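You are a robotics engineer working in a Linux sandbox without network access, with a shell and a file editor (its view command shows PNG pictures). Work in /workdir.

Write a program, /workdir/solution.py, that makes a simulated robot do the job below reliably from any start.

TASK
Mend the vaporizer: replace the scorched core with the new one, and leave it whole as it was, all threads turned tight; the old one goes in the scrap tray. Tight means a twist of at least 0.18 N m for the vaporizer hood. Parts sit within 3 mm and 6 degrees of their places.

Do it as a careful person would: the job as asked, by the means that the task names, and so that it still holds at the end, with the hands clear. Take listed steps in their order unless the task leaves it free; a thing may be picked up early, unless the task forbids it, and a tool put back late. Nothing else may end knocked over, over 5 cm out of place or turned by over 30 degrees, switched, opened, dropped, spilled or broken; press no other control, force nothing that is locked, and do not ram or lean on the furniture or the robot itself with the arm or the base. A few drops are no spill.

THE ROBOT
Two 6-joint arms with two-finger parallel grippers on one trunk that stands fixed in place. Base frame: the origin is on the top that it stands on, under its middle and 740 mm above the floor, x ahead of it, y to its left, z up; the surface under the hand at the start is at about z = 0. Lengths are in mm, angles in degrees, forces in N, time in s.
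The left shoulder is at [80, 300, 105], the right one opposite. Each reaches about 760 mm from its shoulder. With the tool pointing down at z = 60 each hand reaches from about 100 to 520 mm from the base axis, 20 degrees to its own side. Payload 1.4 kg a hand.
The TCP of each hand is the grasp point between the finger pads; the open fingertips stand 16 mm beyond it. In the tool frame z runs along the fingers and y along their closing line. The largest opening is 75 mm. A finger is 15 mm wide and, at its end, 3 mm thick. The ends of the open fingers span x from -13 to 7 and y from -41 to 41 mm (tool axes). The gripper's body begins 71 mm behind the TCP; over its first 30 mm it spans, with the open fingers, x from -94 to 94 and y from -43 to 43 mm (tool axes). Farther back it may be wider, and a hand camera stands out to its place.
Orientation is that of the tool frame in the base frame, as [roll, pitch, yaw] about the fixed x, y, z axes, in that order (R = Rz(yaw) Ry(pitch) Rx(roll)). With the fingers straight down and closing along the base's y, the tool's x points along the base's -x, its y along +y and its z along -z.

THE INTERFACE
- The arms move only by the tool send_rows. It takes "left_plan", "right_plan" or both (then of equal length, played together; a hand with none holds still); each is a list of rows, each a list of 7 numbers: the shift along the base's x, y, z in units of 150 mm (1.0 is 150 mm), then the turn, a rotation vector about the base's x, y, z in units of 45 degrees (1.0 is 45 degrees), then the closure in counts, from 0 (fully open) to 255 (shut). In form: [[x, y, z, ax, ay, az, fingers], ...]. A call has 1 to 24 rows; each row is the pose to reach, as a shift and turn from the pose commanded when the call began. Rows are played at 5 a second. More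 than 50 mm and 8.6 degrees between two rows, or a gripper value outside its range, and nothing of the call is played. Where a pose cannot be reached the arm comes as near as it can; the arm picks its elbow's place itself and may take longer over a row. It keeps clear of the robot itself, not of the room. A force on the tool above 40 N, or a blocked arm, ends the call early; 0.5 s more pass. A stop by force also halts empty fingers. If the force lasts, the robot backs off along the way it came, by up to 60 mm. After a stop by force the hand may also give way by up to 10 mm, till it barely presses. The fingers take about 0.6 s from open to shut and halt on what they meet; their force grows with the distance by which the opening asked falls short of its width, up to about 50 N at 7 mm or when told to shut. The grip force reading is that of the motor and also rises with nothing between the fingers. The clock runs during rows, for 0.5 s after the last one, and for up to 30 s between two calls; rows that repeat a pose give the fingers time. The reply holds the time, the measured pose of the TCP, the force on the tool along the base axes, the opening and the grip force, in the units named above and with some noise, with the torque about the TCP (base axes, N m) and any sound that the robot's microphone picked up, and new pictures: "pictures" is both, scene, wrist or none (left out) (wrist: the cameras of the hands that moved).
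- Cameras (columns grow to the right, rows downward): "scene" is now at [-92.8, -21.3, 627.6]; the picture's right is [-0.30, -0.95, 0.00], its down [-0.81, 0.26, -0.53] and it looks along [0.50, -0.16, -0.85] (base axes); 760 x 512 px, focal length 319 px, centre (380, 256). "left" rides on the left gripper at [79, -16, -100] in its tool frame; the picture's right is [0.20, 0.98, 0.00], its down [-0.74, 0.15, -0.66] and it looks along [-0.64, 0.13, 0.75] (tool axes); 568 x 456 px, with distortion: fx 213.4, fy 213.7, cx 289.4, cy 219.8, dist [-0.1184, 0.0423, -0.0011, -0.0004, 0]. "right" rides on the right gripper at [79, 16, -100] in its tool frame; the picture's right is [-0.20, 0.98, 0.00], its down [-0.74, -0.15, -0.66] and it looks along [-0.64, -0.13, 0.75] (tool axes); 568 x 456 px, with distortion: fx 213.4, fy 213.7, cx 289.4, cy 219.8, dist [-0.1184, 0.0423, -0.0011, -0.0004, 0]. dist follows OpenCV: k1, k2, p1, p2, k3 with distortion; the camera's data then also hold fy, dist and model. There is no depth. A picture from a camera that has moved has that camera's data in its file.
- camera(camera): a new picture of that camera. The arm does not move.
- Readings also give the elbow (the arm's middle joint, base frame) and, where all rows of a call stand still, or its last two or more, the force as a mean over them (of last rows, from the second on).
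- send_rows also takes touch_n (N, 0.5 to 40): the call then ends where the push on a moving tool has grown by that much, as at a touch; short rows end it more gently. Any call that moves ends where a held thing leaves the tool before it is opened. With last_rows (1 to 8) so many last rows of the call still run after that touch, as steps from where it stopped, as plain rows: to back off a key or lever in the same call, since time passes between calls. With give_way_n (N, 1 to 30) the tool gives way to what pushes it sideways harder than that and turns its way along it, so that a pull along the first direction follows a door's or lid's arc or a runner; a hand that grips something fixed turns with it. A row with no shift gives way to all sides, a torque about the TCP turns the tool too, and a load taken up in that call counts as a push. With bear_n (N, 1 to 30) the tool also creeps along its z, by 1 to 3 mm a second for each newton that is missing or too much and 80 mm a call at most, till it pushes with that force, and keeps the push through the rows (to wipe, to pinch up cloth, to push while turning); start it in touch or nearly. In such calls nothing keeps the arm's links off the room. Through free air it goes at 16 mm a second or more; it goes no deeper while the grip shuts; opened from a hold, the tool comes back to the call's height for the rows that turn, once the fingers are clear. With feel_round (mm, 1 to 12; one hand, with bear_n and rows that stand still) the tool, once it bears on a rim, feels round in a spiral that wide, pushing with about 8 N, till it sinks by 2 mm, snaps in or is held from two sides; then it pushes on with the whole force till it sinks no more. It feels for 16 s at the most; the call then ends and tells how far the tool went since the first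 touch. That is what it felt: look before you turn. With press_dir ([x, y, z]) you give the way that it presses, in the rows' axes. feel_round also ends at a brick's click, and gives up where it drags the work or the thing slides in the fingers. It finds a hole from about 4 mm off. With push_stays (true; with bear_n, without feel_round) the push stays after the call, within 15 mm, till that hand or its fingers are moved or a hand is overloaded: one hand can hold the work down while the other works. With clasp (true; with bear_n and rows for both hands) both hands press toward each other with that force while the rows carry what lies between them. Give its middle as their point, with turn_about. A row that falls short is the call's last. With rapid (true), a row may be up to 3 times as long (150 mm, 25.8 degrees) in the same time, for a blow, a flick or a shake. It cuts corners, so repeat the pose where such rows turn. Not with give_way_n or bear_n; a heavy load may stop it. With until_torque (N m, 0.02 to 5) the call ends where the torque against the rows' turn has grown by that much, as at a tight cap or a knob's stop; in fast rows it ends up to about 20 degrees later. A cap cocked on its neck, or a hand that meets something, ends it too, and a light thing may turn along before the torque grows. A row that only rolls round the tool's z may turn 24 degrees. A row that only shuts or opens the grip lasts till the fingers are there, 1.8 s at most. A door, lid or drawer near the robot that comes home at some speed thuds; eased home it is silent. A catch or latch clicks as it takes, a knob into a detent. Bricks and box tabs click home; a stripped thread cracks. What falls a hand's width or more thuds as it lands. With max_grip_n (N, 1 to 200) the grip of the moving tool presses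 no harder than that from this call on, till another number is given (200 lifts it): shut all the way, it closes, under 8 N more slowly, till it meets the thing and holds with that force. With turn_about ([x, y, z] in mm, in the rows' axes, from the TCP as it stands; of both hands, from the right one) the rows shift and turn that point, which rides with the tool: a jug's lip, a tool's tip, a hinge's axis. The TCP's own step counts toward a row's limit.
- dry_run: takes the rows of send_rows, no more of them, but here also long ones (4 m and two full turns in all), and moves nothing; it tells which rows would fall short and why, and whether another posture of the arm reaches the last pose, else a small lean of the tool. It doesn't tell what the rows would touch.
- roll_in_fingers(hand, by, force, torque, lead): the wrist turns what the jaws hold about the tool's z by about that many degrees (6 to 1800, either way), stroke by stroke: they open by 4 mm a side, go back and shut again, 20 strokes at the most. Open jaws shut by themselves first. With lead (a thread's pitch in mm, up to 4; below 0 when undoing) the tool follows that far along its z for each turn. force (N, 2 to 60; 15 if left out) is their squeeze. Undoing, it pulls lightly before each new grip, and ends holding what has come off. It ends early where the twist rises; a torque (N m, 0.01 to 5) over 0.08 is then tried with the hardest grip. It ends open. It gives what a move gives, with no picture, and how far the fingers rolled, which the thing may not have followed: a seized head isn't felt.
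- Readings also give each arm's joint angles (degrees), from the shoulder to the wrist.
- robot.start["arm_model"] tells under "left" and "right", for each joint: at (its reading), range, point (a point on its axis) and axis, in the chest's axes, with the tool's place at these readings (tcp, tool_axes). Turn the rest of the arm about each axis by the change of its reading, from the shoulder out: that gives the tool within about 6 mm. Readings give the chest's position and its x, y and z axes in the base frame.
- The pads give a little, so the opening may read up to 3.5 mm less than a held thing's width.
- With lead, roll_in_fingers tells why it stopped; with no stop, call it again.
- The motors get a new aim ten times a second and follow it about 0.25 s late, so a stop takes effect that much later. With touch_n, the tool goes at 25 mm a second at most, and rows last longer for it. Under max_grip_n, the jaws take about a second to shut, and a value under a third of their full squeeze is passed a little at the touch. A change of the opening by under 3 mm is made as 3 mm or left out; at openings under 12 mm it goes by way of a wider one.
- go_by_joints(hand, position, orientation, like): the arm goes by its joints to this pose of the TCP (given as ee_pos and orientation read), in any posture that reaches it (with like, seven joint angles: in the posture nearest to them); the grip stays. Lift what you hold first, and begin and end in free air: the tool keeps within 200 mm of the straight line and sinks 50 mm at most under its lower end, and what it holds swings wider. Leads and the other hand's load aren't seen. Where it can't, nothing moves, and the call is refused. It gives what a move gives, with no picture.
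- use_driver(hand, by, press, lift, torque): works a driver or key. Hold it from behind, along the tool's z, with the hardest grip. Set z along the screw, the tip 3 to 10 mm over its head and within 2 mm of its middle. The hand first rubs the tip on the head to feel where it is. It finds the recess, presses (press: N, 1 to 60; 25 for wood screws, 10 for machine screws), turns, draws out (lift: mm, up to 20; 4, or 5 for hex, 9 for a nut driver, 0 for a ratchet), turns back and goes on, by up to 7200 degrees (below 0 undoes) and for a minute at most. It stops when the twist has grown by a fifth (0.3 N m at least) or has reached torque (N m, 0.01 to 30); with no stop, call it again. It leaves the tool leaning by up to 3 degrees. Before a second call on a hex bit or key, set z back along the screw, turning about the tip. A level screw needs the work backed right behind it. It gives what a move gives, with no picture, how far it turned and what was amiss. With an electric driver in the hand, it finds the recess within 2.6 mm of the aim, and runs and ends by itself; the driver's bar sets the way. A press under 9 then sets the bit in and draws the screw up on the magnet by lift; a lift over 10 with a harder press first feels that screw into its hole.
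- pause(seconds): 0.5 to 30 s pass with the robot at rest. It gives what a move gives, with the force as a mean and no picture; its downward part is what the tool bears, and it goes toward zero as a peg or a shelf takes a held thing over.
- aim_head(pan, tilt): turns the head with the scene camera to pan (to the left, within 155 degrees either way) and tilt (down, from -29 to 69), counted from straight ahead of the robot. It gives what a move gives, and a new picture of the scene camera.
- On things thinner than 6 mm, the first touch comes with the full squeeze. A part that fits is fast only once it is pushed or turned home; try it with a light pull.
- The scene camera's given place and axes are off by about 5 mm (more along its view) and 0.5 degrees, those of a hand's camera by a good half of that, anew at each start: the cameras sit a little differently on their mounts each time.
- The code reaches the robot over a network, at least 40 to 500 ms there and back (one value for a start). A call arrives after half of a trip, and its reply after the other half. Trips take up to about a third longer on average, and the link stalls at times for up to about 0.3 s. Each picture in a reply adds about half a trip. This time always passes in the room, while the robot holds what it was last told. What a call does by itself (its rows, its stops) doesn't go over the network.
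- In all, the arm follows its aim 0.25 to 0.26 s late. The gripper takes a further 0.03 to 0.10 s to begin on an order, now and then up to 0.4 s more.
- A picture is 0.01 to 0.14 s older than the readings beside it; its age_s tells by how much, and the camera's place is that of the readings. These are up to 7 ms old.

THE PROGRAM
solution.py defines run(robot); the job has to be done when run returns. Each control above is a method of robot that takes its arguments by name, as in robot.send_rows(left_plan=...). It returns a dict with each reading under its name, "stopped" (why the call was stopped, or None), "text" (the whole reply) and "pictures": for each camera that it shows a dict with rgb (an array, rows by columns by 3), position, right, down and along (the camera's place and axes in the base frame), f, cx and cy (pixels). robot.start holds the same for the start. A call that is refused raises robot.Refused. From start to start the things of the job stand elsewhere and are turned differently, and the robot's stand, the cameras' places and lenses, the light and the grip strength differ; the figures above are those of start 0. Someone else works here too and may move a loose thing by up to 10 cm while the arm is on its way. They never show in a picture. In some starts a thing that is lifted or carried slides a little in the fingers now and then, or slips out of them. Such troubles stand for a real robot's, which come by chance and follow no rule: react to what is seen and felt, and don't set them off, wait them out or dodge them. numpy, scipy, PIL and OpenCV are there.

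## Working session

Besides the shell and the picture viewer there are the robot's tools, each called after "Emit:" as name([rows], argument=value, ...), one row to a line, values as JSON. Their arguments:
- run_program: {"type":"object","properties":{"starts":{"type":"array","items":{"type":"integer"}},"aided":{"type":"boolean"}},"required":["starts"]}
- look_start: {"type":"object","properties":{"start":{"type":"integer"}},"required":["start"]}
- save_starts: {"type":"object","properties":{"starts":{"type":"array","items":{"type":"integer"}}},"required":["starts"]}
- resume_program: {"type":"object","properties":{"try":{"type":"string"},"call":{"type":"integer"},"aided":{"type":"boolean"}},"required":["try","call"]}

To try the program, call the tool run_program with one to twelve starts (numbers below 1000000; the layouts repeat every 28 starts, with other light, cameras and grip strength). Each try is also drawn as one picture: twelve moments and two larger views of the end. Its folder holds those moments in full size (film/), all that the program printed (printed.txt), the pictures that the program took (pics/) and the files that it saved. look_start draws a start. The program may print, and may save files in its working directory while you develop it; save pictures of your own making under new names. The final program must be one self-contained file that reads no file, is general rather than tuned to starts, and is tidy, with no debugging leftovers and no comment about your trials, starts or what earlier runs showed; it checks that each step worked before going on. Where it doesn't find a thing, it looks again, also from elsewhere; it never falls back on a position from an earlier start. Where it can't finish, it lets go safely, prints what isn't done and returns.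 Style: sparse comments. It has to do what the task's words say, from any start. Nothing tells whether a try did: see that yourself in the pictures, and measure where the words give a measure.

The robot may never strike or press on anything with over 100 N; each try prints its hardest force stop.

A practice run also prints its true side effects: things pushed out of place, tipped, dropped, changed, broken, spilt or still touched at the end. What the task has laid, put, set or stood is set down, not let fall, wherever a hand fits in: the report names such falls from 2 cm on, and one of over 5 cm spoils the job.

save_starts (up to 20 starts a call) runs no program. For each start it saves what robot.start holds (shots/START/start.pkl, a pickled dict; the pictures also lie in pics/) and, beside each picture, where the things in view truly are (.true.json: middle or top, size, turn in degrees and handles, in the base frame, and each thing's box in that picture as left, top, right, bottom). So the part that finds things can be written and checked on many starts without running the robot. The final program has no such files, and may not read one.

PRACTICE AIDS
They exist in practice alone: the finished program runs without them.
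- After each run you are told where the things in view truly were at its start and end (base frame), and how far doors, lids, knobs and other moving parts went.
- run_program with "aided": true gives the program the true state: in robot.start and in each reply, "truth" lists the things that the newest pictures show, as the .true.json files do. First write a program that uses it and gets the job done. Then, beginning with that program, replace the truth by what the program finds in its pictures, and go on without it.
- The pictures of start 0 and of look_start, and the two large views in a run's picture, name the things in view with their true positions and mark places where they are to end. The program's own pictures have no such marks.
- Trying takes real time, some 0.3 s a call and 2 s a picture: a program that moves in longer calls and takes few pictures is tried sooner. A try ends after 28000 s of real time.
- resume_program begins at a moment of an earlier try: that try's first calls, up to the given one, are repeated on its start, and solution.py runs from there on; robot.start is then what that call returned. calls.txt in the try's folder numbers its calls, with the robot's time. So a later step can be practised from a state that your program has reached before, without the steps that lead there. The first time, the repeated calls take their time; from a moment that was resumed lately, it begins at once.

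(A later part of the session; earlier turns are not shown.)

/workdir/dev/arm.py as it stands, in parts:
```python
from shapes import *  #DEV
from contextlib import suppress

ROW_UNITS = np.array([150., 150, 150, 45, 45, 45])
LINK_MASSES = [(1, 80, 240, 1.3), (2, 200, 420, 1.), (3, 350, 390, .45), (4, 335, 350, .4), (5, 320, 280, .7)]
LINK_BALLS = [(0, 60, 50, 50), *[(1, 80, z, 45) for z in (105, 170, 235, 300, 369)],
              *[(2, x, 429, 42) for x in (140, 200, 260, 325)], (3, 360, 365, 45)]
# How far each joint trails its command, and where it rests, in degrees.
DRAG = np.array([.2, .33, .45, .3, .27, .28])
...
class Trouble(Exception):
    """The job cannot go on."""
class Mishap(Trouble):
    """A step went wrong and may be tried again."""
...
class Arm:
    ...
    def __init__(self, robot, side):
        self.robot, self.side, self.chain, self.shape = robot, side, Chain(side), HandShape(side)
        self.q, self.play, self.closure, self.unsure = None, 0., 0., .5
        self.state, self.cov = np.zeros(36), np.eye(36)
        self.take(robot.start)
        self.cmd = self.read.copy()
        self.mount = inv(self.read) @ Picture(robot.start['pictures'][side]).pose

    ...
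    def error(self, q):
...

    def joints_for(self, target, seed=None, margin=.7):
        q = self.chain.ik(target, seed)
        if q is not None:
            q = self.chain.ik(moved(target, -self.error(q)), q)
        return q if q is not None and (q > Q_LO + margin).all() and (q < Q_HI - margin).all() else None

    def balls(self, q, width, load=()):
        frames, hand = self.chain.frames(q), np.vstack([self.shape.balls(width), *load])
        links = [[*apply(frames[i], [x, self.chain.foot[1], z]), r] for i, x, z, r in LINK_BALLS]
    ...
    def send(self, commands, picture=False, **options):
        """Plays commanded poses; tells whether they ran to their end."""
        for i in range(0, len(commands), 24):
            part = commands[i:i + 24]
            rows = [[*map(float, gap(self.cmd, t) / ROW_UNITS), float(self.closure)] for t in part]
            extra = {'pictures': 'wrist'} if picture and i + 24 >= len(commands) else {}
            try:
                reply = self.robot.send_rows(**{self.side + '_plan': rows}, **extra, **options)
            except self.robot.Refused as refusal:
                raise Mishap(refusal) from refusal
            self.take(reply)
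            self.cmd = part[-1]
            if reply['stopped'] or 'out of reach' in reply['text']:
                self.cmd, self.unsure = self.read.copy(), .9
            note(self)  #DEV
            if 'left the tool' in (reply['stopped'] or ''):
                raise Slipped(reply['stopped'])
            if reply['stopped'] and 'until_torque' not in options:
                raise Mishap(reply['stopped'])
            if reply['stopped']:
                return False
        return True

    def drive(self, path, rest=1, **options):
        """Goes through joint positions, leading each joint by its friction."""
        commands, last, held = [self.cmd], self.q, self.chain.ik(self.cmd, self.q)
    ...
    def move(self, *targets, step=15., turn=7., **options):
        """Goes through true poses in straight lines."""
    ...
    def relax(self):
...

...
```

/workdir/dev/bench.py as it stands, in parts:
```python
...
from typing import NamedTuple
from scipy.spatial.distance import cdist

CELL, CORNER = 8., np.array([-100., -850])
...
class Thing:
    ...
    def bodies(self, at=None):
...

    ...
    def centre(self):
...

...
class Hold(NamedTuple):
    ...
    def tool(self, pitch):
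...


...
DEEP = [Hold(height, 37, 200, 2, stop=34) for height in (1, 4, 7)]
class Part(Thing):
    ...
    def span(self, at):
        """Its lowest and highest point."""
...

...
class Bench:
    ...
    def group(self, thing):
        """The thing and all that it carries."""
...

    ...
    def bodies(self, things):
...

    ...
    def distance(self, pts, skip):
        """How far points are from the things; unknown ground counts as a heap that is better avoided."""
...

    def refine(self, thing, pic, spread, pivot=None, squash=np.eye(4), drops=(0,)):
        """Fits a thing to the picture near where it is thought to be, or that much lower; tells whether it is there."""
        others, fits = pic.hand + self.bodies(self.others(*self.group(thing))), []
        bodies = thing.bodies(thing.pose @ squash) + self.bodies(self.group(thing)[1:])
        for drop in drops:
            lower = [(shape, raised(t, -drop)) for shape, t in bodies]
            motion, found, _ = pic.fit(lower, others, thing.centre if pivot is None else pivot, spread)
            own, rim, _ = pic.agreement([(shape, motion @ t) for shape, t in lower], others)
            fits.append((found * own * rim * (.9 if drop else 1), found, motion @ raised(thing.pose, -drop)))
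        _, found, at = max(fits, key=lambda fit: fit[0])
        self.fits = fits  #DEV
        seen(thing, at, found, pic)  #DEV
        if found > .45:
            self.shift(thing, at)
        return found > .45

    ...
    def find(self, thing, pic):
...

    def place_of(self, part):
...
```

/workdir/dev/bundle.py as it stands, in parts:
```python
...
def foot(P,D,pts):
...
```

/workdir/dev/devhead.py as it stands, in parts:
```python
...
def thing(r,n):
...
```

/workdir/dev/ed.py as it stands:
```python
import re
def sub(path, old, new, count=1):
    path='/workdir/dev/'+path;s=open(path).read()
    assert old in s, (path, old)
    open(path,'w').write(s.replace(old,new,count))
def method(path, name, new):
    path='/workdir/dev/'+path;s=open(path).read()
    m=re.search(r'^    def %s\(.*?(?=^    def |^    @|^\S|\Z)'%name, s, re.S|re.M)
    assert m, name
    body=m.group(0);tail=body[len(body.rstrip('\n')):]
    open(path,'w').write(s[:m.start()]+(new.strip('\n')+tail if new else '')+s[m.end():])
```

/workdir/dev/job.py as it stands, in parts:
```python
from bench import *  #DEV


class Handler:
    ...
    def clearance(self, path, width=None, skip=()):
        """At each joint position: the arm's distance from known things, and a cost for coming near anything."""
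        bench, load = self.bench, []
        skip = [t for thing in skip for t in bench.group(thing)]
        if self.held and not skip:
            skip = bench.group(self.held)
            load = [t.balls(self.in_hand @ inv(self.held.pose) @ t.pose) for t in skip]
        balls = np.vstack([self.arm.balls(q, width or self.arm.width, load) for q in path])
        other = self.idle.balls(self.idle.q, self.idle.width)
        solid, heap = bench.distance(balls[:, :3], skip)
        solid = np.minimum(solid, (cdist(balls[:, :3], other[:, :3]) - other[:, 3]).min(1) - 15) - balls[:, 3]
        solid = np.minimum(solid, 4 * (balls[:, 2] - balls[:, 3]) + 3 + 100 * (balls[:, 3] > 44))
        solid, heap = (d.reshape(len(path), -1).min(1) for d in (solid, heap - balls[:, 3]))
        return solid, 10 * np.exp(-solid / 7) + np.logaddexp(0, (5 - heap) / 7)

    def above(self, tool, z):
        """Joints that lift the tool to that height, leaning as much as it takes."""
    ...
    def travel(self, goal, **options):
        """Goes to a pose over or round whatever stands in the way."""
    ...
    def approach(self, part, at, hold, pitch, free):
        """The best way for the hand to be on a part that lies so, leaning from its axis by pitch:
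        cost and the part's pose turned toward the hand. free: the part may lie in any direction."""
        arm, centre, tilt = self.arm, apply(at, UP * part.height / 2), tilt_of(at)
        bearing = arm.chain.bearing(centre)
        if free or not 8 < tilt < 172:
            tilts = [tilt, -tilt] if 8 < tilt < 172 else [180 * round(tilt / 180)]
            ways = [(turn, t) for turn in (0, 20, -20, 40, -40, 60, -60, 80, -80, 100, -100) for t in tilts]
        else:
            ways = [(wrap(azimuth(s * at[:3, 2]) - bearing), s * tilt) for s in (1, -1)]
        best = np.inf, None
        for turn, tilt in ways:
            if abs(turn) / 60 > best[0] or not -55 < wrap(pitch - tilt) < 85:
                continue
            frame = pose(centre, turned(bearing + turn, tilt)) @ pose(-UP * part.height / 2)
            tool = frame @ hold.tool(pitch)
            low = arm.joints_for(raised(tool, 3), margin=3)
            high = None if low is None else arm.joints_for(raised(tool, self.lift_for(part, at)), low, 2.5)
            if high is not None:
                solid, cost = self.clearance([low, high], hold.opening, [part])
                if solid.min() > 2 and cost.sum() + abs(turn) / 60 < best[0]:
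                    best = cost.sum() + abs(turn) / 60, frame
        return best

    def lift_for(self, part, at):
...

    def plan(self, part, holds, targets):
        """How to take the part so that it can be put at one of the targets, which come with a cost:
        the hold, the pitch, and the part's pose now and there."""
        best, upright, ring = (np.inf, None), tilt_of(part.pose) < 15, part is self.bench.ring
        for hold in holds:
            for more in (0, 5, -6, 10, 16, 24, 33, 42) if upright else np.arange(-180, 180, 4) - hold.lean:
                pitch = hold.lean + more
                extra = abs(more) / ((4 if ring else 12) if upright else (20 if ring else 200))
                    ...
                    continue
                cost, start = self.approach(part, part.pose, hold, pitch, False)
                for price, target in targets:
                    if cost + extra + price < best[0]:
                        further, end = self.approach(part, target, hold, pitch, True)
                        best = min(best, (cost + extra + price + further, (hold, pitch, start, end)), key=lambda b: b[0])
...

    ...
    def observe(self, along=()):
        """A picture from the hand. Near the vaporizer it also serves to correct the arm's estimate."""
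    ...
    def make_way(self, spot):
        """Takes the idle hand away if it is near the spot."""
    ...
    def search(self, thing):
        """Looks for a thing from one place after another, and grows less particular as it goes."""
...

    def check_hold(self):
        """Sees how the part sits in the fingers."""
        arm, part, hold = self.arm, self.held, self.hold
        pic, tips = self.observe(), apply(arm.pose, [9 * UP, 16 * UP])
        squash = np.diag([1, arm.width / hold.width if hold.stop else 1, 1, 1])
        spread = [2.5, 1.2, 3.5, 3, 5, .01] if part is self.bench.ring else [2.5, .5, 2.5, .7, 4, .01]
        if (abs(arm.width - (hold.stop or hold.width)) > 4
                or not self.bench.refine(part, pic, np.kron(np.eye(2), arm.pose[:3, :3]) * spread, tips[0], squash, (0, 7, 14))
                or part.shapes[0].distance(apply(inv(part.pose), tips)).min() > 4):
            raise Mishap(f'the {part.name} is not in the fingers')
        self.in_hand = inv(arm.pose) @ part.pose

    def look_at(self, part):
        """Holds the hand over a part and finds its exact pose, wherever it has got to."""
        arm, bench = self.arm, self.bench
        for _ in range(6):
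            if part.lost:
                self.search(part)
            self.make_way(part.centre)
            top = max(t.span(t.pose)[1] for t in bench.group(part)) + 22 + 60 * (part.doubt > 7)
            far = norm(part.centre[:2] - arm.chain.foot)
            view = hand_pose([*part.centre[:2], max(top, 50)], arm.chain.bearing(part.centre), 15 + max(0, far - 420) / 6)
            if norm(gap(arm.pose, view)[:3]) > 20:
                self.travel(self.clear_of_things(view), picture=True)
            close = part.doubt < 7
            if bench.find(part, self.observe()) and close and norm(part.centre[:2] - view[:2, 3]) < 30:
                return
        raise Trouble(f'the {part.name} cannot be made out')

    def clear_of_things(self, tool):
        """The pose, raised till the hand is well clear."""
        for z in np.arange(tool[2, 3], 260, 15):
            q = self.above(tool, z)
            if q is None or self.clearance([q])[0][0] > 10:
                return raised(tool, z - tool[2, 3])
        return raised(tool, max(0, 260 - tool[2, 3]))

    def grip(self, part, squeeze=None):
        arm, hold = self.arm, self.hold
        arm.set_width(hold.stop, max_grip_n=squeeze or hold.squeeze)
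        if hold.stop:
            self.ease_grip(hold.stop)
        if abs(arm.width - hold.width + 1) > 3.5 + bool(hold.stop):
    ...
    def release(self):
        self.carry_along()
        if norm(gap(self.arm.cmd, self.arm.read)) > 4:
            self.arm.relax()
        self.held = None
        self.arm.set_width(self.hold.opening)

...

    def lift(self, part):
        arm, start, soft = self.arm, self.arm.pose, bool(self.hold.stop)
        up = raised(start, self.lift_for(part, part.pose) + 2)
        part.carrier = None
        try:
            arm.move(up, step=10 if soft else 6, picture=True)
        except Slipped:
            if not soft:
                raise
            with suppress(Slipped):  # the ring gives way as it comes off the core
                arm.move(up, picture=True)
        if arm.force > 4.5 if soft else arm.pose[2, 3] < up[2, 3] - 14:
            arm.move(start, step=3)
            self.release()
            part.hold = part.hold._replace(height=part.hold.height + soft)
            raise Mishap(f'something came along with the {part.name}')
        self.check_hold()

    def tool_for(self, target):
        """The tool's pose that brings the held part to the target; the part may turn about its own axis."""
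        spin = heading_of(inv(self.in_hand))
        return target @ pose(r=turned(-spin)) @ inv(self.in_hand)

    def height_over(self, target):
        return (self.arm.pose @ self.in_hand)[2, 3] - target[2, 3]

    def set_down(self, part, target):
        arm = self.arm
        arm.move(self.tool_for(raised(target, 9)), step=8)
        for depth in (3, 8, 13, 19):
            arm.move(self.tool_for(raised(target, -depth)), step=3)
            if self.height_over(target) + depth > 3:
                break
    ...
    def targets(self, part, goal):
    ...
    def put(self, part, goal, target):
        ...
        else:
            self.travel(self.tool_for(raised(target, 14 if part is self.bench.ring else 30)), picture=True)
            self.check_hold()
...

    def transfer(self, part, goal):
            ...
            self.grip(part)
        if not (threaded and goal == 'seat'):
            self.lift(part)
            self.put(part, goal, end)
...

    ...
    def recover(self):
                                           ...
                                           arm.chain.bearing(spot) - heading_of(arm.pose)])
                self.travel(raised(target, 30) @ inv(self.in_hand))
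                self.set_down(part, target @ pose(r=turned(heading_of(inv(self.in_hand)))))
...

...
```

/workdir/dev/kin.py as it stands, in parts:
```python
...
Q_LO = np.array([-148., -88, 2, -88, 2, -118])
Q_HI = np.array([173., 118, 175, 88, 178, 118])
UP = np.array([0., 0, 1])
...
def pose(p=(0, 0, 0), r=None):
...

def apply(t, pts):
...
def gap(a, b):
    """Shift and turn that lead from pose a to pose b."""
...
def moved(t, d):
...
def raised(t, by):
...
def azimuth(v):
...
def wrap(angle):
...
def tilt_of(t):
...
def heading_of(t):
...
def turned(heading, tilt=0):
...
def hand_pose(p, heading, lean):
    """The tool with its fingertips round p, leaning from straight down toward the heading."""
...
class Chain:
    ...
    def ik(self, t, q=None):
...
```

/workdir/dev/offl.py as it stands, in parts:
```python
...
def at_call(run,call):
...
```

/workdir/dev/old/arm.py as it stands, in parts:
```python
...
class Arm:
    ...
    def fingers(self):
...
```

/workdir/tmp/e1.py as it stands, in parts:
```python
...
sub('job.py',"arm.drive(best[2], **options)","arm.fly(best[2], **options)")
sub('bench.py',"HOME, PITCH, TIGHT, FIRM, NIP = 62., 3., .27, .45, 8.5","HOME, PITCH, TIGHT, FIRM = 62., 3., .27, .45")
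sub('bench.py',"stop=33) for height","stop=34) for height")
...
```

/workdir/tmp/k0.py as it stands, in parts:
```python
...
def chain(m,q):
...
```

```bash
cd /workdir/dev; cat > ../tmp/e2.py <<'E'
from ed import *
sub('arm.py',"# How far each joint trails","SHOULDER_BALLS = [(0, 80, z, 46) for z in (25, 65, 103)] + [(1, 80, z, 26) for z in range(140, 370, 30)]\n# How far each joint trails")
sub('arm.py',"self.q, self.play, self.closure, self.unsure = None, 0., 0., .5","self.q, self.play, self.closure, self.unsure, self.wary = None, 0., 0., .5, 0.")
method('arm.py','joints_for','''
    def joints_for(self, target, seed=None, margin=.7):
        q = self.chain.ik(target, seed)
        if q is not None:
            q = self.chain.ik(moved(target, -self.error(q)), q)
        if q is not None and min(*(q - Q_LO), *(Q_HI - q), self.shoulder_gap(q) / 3) > margin:
            return q
''')
method('arm.py','balls','''
    def balls(self, q, width, load=(), links=LINK_BALLS):
        frames, hand = self.chain.frames(q), np.vstack([self.shape.balls(width), *load])
        links = [[*apply(frames[i], [x, self.chain.foot[1], z]), r] for i, x, z, r in links]
        return np.vstack([np.c_[apply(frames[-1] @ self.chain.tool, hand[:, :3]), hand[:, 3]], links])

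    def shoulder_gap(self, q):
        hand, own = np.split(self.balls(q, 50, links=SHOULDER_BALLS), [-len(SHOULDER_BALLS)])
        return (cdist(hand[:, :3], own[:, :3]) - hand[:, 3:] - own[:, 3]).min() - self.wary
''')
sub('arm.py',"from contextlib import suppress\n","from contextlib import suppress\nfrom scipy.spatial.distance import cdist\n")
sub('bench.py',"from scipy.spatial.distance import cdist\n","")
sub('arm.py',"""            if reply['stopped']:
                return False
""","""            if reply['stopped']:
                return False
            if norm(gap(self.cmd, part[-1])[:3]) > 8:
                self.wary = min(self.wary + 8, 24)
                raise Mishap(f'the {self.side} arm fell short')
""")
sub('job.py',"""        return solid, 10 * np.exp""","""        solid = np.minimum(solid, [3 * self.arm.shoulder_gap(q) for q in path])
        return solid, 10 * np.exp""")
sub('job.py',"if free or not 8 < tilt < 172:\n            tilts = [tilt, -tilt] if 8 < tilt < 172 else [180 * round(tilt / 180)]",
 "if free or not 1 < tilt < 179:\n            tilts = [tilt, -tilt] if 1 < tilt < 179 else [tilt]")
sub('job.py',"""        best, upright, ring = (np.inf, None), tilt_of(part.pose) < 15, part is self.bench.ring
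""","""        now, tilt = part.pose, tilt_of(part.pose)
        best, upright, ring = (np.inf, None), tilt < 17, part is self.bench.ring
        if not 17 <= tilt <= 163:
            now = pose(part.centre, turned(0, 180 * round(tilt / 180))) @ pose(-UP * part.height / 2)
""")
sub('job.py',"self.approach(part, part.pose, hold, pitch, False)","self.approach(part, now, hold, pitch, False)")
sub('job.py',"self.approach(part, target, hold, pitch, True)","self.approach(part, raised(target, max(0, 8 - hold.height)), hold, pitch, True)")
method('job.py','look_at','''
    def look_at(self, part):
        """Holds the hand over a part and finds its exact pose, wherever it has got to."""
        arm = self.arm
        for _ in range(6):
            if part.lost:
                self.search(part)
            self.make_way(part.centre)
            view, close = self.view_of(part), part.doubt < 7
            if norm(gap(arm.pose, view)[:3]) > 20:
                self.travel(view, picture=True)
            if self.bench.find(part, self.observe()) and close and norm(part.centre[:2] - view[:2, 3]) < 30:
                return
        raise Trouble(f'the {part.name} cannot be made out')

    def view_of(self, part):
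        """A pose over the part in which the hand is well clear of everything."""
        top = max(50, max(t.span(t.pose)[1] for t in self.bench.group(part)) + 22 + 60 * (part.doubt > 7))
        bearing, far = self.arm.chain.bearing(part.centre), norm(part.centre[:2] - self.arm.chain.foot)
        best = np.inf, None
        for up, turn in product(range(0, 220, 20), (0, 30, -30, 60, -60, 90, -90)):
            if up / 25 + abs(turn) / 60 < best[0]:
                view = hand_pose([*part.centre[:2], top + up], bearing + turn, 15 + max(0, far - 420) / 6)
                q = self.above(view, 0)
                if q is not None:
                    best = min(best, (up / 25 + abs(turn) / 60 + self.clearance([q])[1][0], view), key=lambda b: b[0])
        if best[1] is None:
            raise Trouble(f'the {part.name} is out of reach')
        return best[1]
''')
method('job.py','clear_of_things','')
sub('job.py',"from bench import *  #DEV\n","from bench import *  #DEV\nfrom itertools import product\n")
method('job.py','lift','''
    def lift(self, part):
        start, part.carrier = self.arm.pose, None
        up = raised(start, self.lift_for(part, part.pose) + 2)
        self.arm.move(up, step=6, picture=True)
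        if self.arm.pose[2, 3] < up[2, 3] - 14:
            self.put_back(start)
        self.check_hold()

    def put_back(self, start):
        self.arm.move(start, step=3)
        self.release()
        raise Mishap('something came along with the part')

    def hop(self, ring, tool):
        """Moves the ring without a pause: once off the core it gives way, and may creep out of the fingers."""
        arm, start, ring.carrier = self.arm, self.arm.pose, None
        up = raised(start, self.lift_for(ring, ring.pose) + 2)
        over = raised(tool, max(up[2, 3] - tool[2, 3], 20))
        with suppress(Slipped):
            arm.move(up, step=10, rest=0)
        if arm.force > 4.5 and arm.width > 34.7:
            ring.hold = ring.hold._replace(height=ring.hold.height + 1)
            self.put_back(start)
        for _ in range(3):
            with suppress(Slipped):
                far = norm(gap(arm.pose, tool)[:2])
                way = [up] * int(arm.pose[2, 3] < up[2, 3] - 6) + [over]
                if far > 70:
                    self.travel(over)
                return arm.move(*way * int(5 < far <= 70), tool, step=19, turn=8)
''')
sub('job.py',"""        if not (threaded and goal == 'seat'):
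""","""        if self.hold.stop:
            self.hop(part, end @ self.hold.tool(pitch))
        elif not (threaded and goal == 'seat'):
""")
method('job.py','check_hold','''
    def check_hold(self):
        """Sees how the part sits in the fingers."""
        arm, part = self.arm, self.held
        pic, tips = self.observe(), apply(arm.pose, [9 * UP, 16 * UP])
        spread = [2.5, 1.2, 3.5, 3, 5, .01] if part is self.bench.ring else [2.5, .5, 2.5, .7, 4, .01]
        if (abs(arm.width - self.hold.width) > 4
                or not self.bench.refine(part, pic, np.kron(np.eye(2), arm.pose[:3, :3]) * spread, tips[0], (0, 7, 14))
                or part.shapes[0].distance(apply(inv(part.pose), tips)).min() > 4):
            raise Mishap(f'the {part.name} is not in the fingers')
        self.in_hand = inv(arm.pose) @ part.pose
''')
sub('job.py',"raised(target, 14 if part is self.bench.ring else 30)","raised(target, 30)")
sub('job.py',"""        if norm(gap(self.arm.cmd, self.arm.read)) > 4:
            self.arm.relax()""","""        if norm(gap(self.arm.cmd, self.arm.read)) > 4:
            with suppress(Slipped):
                self.arm.relax()""")
sub('bench.py',"pivot=None, squash=np.eye(4), drops","pivot=None, drops")
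sub('bench.py',"""        bodies = thing.bodies(thing.pose @ squash) + self.bodies(self.group(thing)[1:])
""","")
sub('bench.py',"for shape, t in bodies]\n            motion, found","for shape, t in self.bodies(self.group(thing))]\n            motion, found")
E
../py ../tmp/e2.py; grep -n -B4 'cannot be taken' ../runs/026_start111/out.txt | cut -c1-140 | head; cat > ../tmp/p1.py <<'E'
from offl import *
import time
for a in sys.argv[1:]:
    run,call,name,goal=a.split(':');j,l,pic=at_call(run,int(call));b=j.bench;th=getattr(b,name)
    b.find(th,pic);t0=time.time();print(a,th.centre,tilt_of(th.pose),wrap(azimuth(th.pose[:3,2])-j.arm.chain.bearing(th.centre)),b.place_of(th))
    j.plan(th,DEEP if name=='ring' and b.place_of(th)!='seat' else [th.hold],j.targets(th,goal));print('view',j.view_of(th)[:3,3],heading_of(j.view_of(th)),time.time()-t0)
E
../py ../tmp/p1.py 027_start121:76:ring:aside 027_start115:93:new:seat 027_start122:80:old:tray 027_start116:78:ring:aside| grep -v MOVED; cat ../tmp/o1 ../tmp/o2
```

```text
445-   fit seal ring 1.05 any 1 [313.8 316.1 103.4] tilt 43.5 moved [  3.8  -3.4 -15.6] ERR [-4.2 -2.9  0.4] ttilt 44
446-   sight 0.6 [ 0.07  0.22 -0.09 -0.06 -0.03  0.18] sd [0.57 0.64 0.25 0.15 0.15 0.46]
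447-   fit seal ring 1.07 any 1 [313.9 316.1 103.4] tilt 43.6 moved [-0.  -0.2  0.1] ERR [-4.1 -2.9  0.4] ttilt 44
448-   plan seal ring inf None
449:>> TROUBLE the seal ring cannot be taken from where it is
027_start121:76:ring:aside [ 311.34 -173.26  101.07] 13.104724335624663 -64.61552643988506 astray
   plan seal ring 17.8 (1, 2, np.float64(67.0), np.float64(74.0), np.float64(0.0), array([ 323.99, -124.54,   65.2 ]))
view [ 308.4  -174.74  160.59] 26.75932128872938 8.48749566078186
027_start115:93:new:seat [ 222.38 -321.14   21.64] 0.0 7.416444986040602 aside
   plan new core 1.5 (34, 12, np.float64(-47.0), np.float64(35.0), np.float64(0.0), array([ 290.35, -140.02,   64.  ]))
view [ 219.77 -319.13   92.57] -37.4164449860406 0.6555523872375488
027_start122:80:old:tray [206.92 201.44  85.81] 1.1610025912420732 2.55045578483805 seat
   plan scorched core 5.0 (34, 45, np.float64(-74.0), np.float64(-53.0), np.float64(0.0), array([ 448.81, -209.1 ,    4.  ]))
view [204.18 203.27 136.95] -33.85683489229814 2.639979362487793
027_start116:78:ring:aside [ 177.63 -179.54   94.04] 0.6196933905435669 155.84184240311924 seat
   plan seal ring 17.0 (8.3, 2, np.float64(66.0), np.float64(163.0), np.float64(0.0), array([ 137.07, -150.67,   58.2 ]))
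view [ 175.33 -181.9   149.67] 45.67988319547911 2.774169921875
```

```bash
cd /workdir/dev; cat > ../tmp/e3.py <<'E'
from ed import *
method('job.py','approach','''
    def approach(self, part, at, hold, pitch, start=None):
        """The best way for the hand to be on a part that lies so, leaning from its axis by pitch:
        cost and the part's pose turned toward the hand. One that is brought from a start may lie in any direction."""
        arm, centre, tilt = self.arm, apply(at, UP * part.height / 2), tilt_of(at)
        bearing, tilts = arm.chain.bearing(centre), [tilt, -tilt] if 1 < tilt < 179 else [tilt]
        ways = product((0, 20, -20, 40, -40, 60, -60, 80, -80, 100, -100), tilts)
        if start is None and len(tilts) > 1:
            ways = [(wrap(azimuth(t * at[:3, 2]) - bearing), t) for t in tilts]
        best = np.inf, None
        for turn, tilt in ways:
            price = abs(turn) / 60
            if hold.stop and start is not None:
                price += abs(wrap(bearing + turn - heading_of(start))) / 12
            if price > best[0] or not -55 < wrap(pitch - tilt) < 85:
                continue
            frame = pose(centre, turned(bearing + turn, tilt)) @ pose(-UP * part.height / 2)
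            tool = frame @ hold.tool(pitch)
            low = arm.joints_for(raised(tool, 3), margin=3)
            high = None if low is None else arm.joints_for(raised(tool, self.lift_for(part, at)), low, 2.5)
            if high is not None:
                solid, cost = self.clearance([low, high], hold.opening, [part])
                if solid.min() > 2 and cost.sum() + price < best[0]:
                    best = cost.sum() + price, frame
        return best
''')
sub('job.py',"self.approach(part, now, hold, pitch, False)","self.approach(part, now, hold, pitch)")
sub('job.py',"hold, pitch, True)","hold, pitch, start)")
sub('job.py',"up / 25","up / 10",2)
E
../py ../tmp/e3.py; sed -n 440,445p ../runs/026_start111/out.txt | cut -c1-80; c=$(head -445 ../runs/026_start111/out.txt | grep '^[0-9]' | tail -1 | cut -d' ' -f1); ../py ../tmp/p1.py 026_start111:$c:ring:aside 027_start116:78:ring:aside| grep -v MOVED; cat ../tmp/o1 ../tmp/o2
```

```text
MISHAP the seal ring is not in the fingers
254 ring>aside [304.8 309.6 125.8] lag [-0.5  0.2 -0.3  0.2] F [1.0, 0.4, -0.1] 
255 ring>aside [304.4 309.8 125.9] lag [-0.9  0.4 -0.2  0.3] F [0.6, 1.1, -0.1] 
256 ring>aside [303.9 310.2 156. ] lag [-1.2 -0.1 -3.4  0.1] F [-0.4, 0.7, -0.4]
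   sight 0.62 [-0.71  0.21 -0.59 -0.07  0.03  0.28] sd [0.68 0.69 0.4  0.17 0.18
   fit seal ring 1.05 any 1 [313.8 316.1 103.4] tilt 43.5 moved [  3.8  -3.4 -15
026_start111:256:ring:aside [313.27 315.99 102.81] 43.358088778891094 -90.26573024198922 astray
   plan seal ring inf None
view [309.98 315.78 149.65] 3.611831858838457 2.4970412254333496
027_start116:78:ring:aside [ 177.63 -179.54   94.04] 0.6196933905435669 155.84184240311924 seat
   plan seal ring 18.9 (8.3, 18, np.float64(66.0), np.float64(69.0), np.float64(0.0), array([ 201.18, -135.  ,   58.2 ]))
view [ 175.33 -181.9   129.67] 45.67988319547911 2.5582385063171387
```

```bash
cd /workdir/dev; grep -h 'plan seal' ../runs/027_*/out.txt | grep '(8.3' | awk '{print $6}' | sort | uniq -c | tr '\n' ' '; cat > ../tmp/p2.py <<'E'
from offl import *
j,l,pic=at_call('026_start111',256);b=j.bench;b.find(b.ring,pic);a=j.arm;r=b.ring
for t in (43,-43):
  for lean in (-30,-15,0,15,30):
    f=pose(r.centre,turned(azimuth(t*r.pose[:3,2]),t))@pose(-5*UP);tool=f@DEEP[0].tool(lean+t)
    qs=[a.chain.ik(raised(tool,z)) for z in (3,j.lift_for(r,r.pose))]
    print(t,lean,qs[0],qs[1][3],j.clearance(qs,51,[r])[0])
E
../py ../tmp/p2.py | grep -v MOVED; cat ../tmp/o1 ../tmp/o2
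```

```text
      2 12,      11 2,       1 7, 43 -30 [ 22.34   7.55 110.11  76.38 116.78 -60.96] 78.83480875017902 [4.43 6.36]
43 -15 [ 15.22   0.82 110.19  73.87 104.2  -70.83] 76.3436683496355 [4.38 7.88]
43 0 [  6.13  -3.18 109.88  73.29  90.   -80.53] 75.75877189840203 [4.43 8.48]
43 15 [ -4.18  -3.92 109.21  74.93  75.   -90.86] 77.39080822509118 [4.59 8.53]
43 30 [ -14.43   -1.1   108.12   79.31   60.62 -102.75] 81.77731746284415 [4.84 8.62]
-43 -30 [-29.43   7.62 109.18  77.45  63.31  60.53] 79.89405915022068 [4.84 8.62]
-43 -15 [-22.22   0.89 109.67  74.39  75.82  70.51] 76.86196346051908 [4.59 8.53]
-43 0 [-13.11  -3.13 109.84  73.29  90.    80.24] 75.75599677366579 [4.43 8.48]
-43 15 [ -2.86  -3.94 109.67  74.4  105.    90.5 ] 76.86122495347341 [4.38 7.88]
-43 30 [  7.27  -1.21 109.07  78.21 119.44 102.21] 80.67347224876133 [4.43 6.36]
```

```bash
cd /workdir; ls dev tmp | head -150; wc -l dev/*.py; cat tmp/o1 tmp/o2 | tail -30; ps aux | grep evalset | head
```

```text
dev:
arm.py
bench.py
bundle.py
crop.py
devhead.py
devtail.py
ed.py
evalset.py
fake.py
job.py
kin.py
mk.sh
offl.py
old
refit.py
shapes.py
show.sh
stub.py
util.py
vis.py
x1.py
x10.py
x11.py
x12.py
x13.py
x2.py
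x3.py
x4.py
x5.py
x6.py
x7.py
x8.py
x9.py
xarm.py
xlib.py

tmp:
a.png
b.png
base.pkl
c1.py
col.pkl
col.py
cols.pkl
cs.py
d1.py
d2.py
d3.py
dry.pkl
e1.py
e2.py
e3.py
ev2.pkl
f.py
f2.py
f_base.py
f_err.py
f_err2.py
f_hand.py
f_lag.py
f_parts.py
fr.py
g.py
k0.py
l.py
lk.py
m0.png
m1.png
m2.png
m3.png
o1
o1.txt
o2
o2.txt
p1.py
p2.py
reach.py
rep.py
s1.py
s2.py
s3.py
sq.py
v1.py
y.py
y2.py
y3.py
y4.py
   202 dev/arm.py
   252 dev/bench.py
    44 dev/bundle.py
    10 dev/crop.py
    42 dev/devhead.py
     9 dev/devtail.py
    11 dev/ed.py
    38 dev/evalset.py
    16 dev/fake.py
   619 dev/job.py
   123 dev/kin.py
    17 dev/offl.py
    22 dev/refit.py
    55 dev/shapes.py
    18 dev/stub.py
    36 dev/util.py
   344 dev/vis.py
    26 dev/x1.py
    26 dev/x10.py
     3 dev/x11.py
    39 dev/x12.py
    12 dev/x13.py
    10 dev/x2.py
    45 dev/x3.py
    41 dev/x4.py
    35 dev/x5.py
    24 dev/x6.py
     6 dev/x7.py
    27 dev/x8.py
    20 dev/x9.py
    45 dev/xarm.py
     6 dev/xlib.py
  2223 total
026_start106 34 105
agent     6685  0.0  0.0   4320  2652 ?        S    08:08   0:00 grep evalset
```

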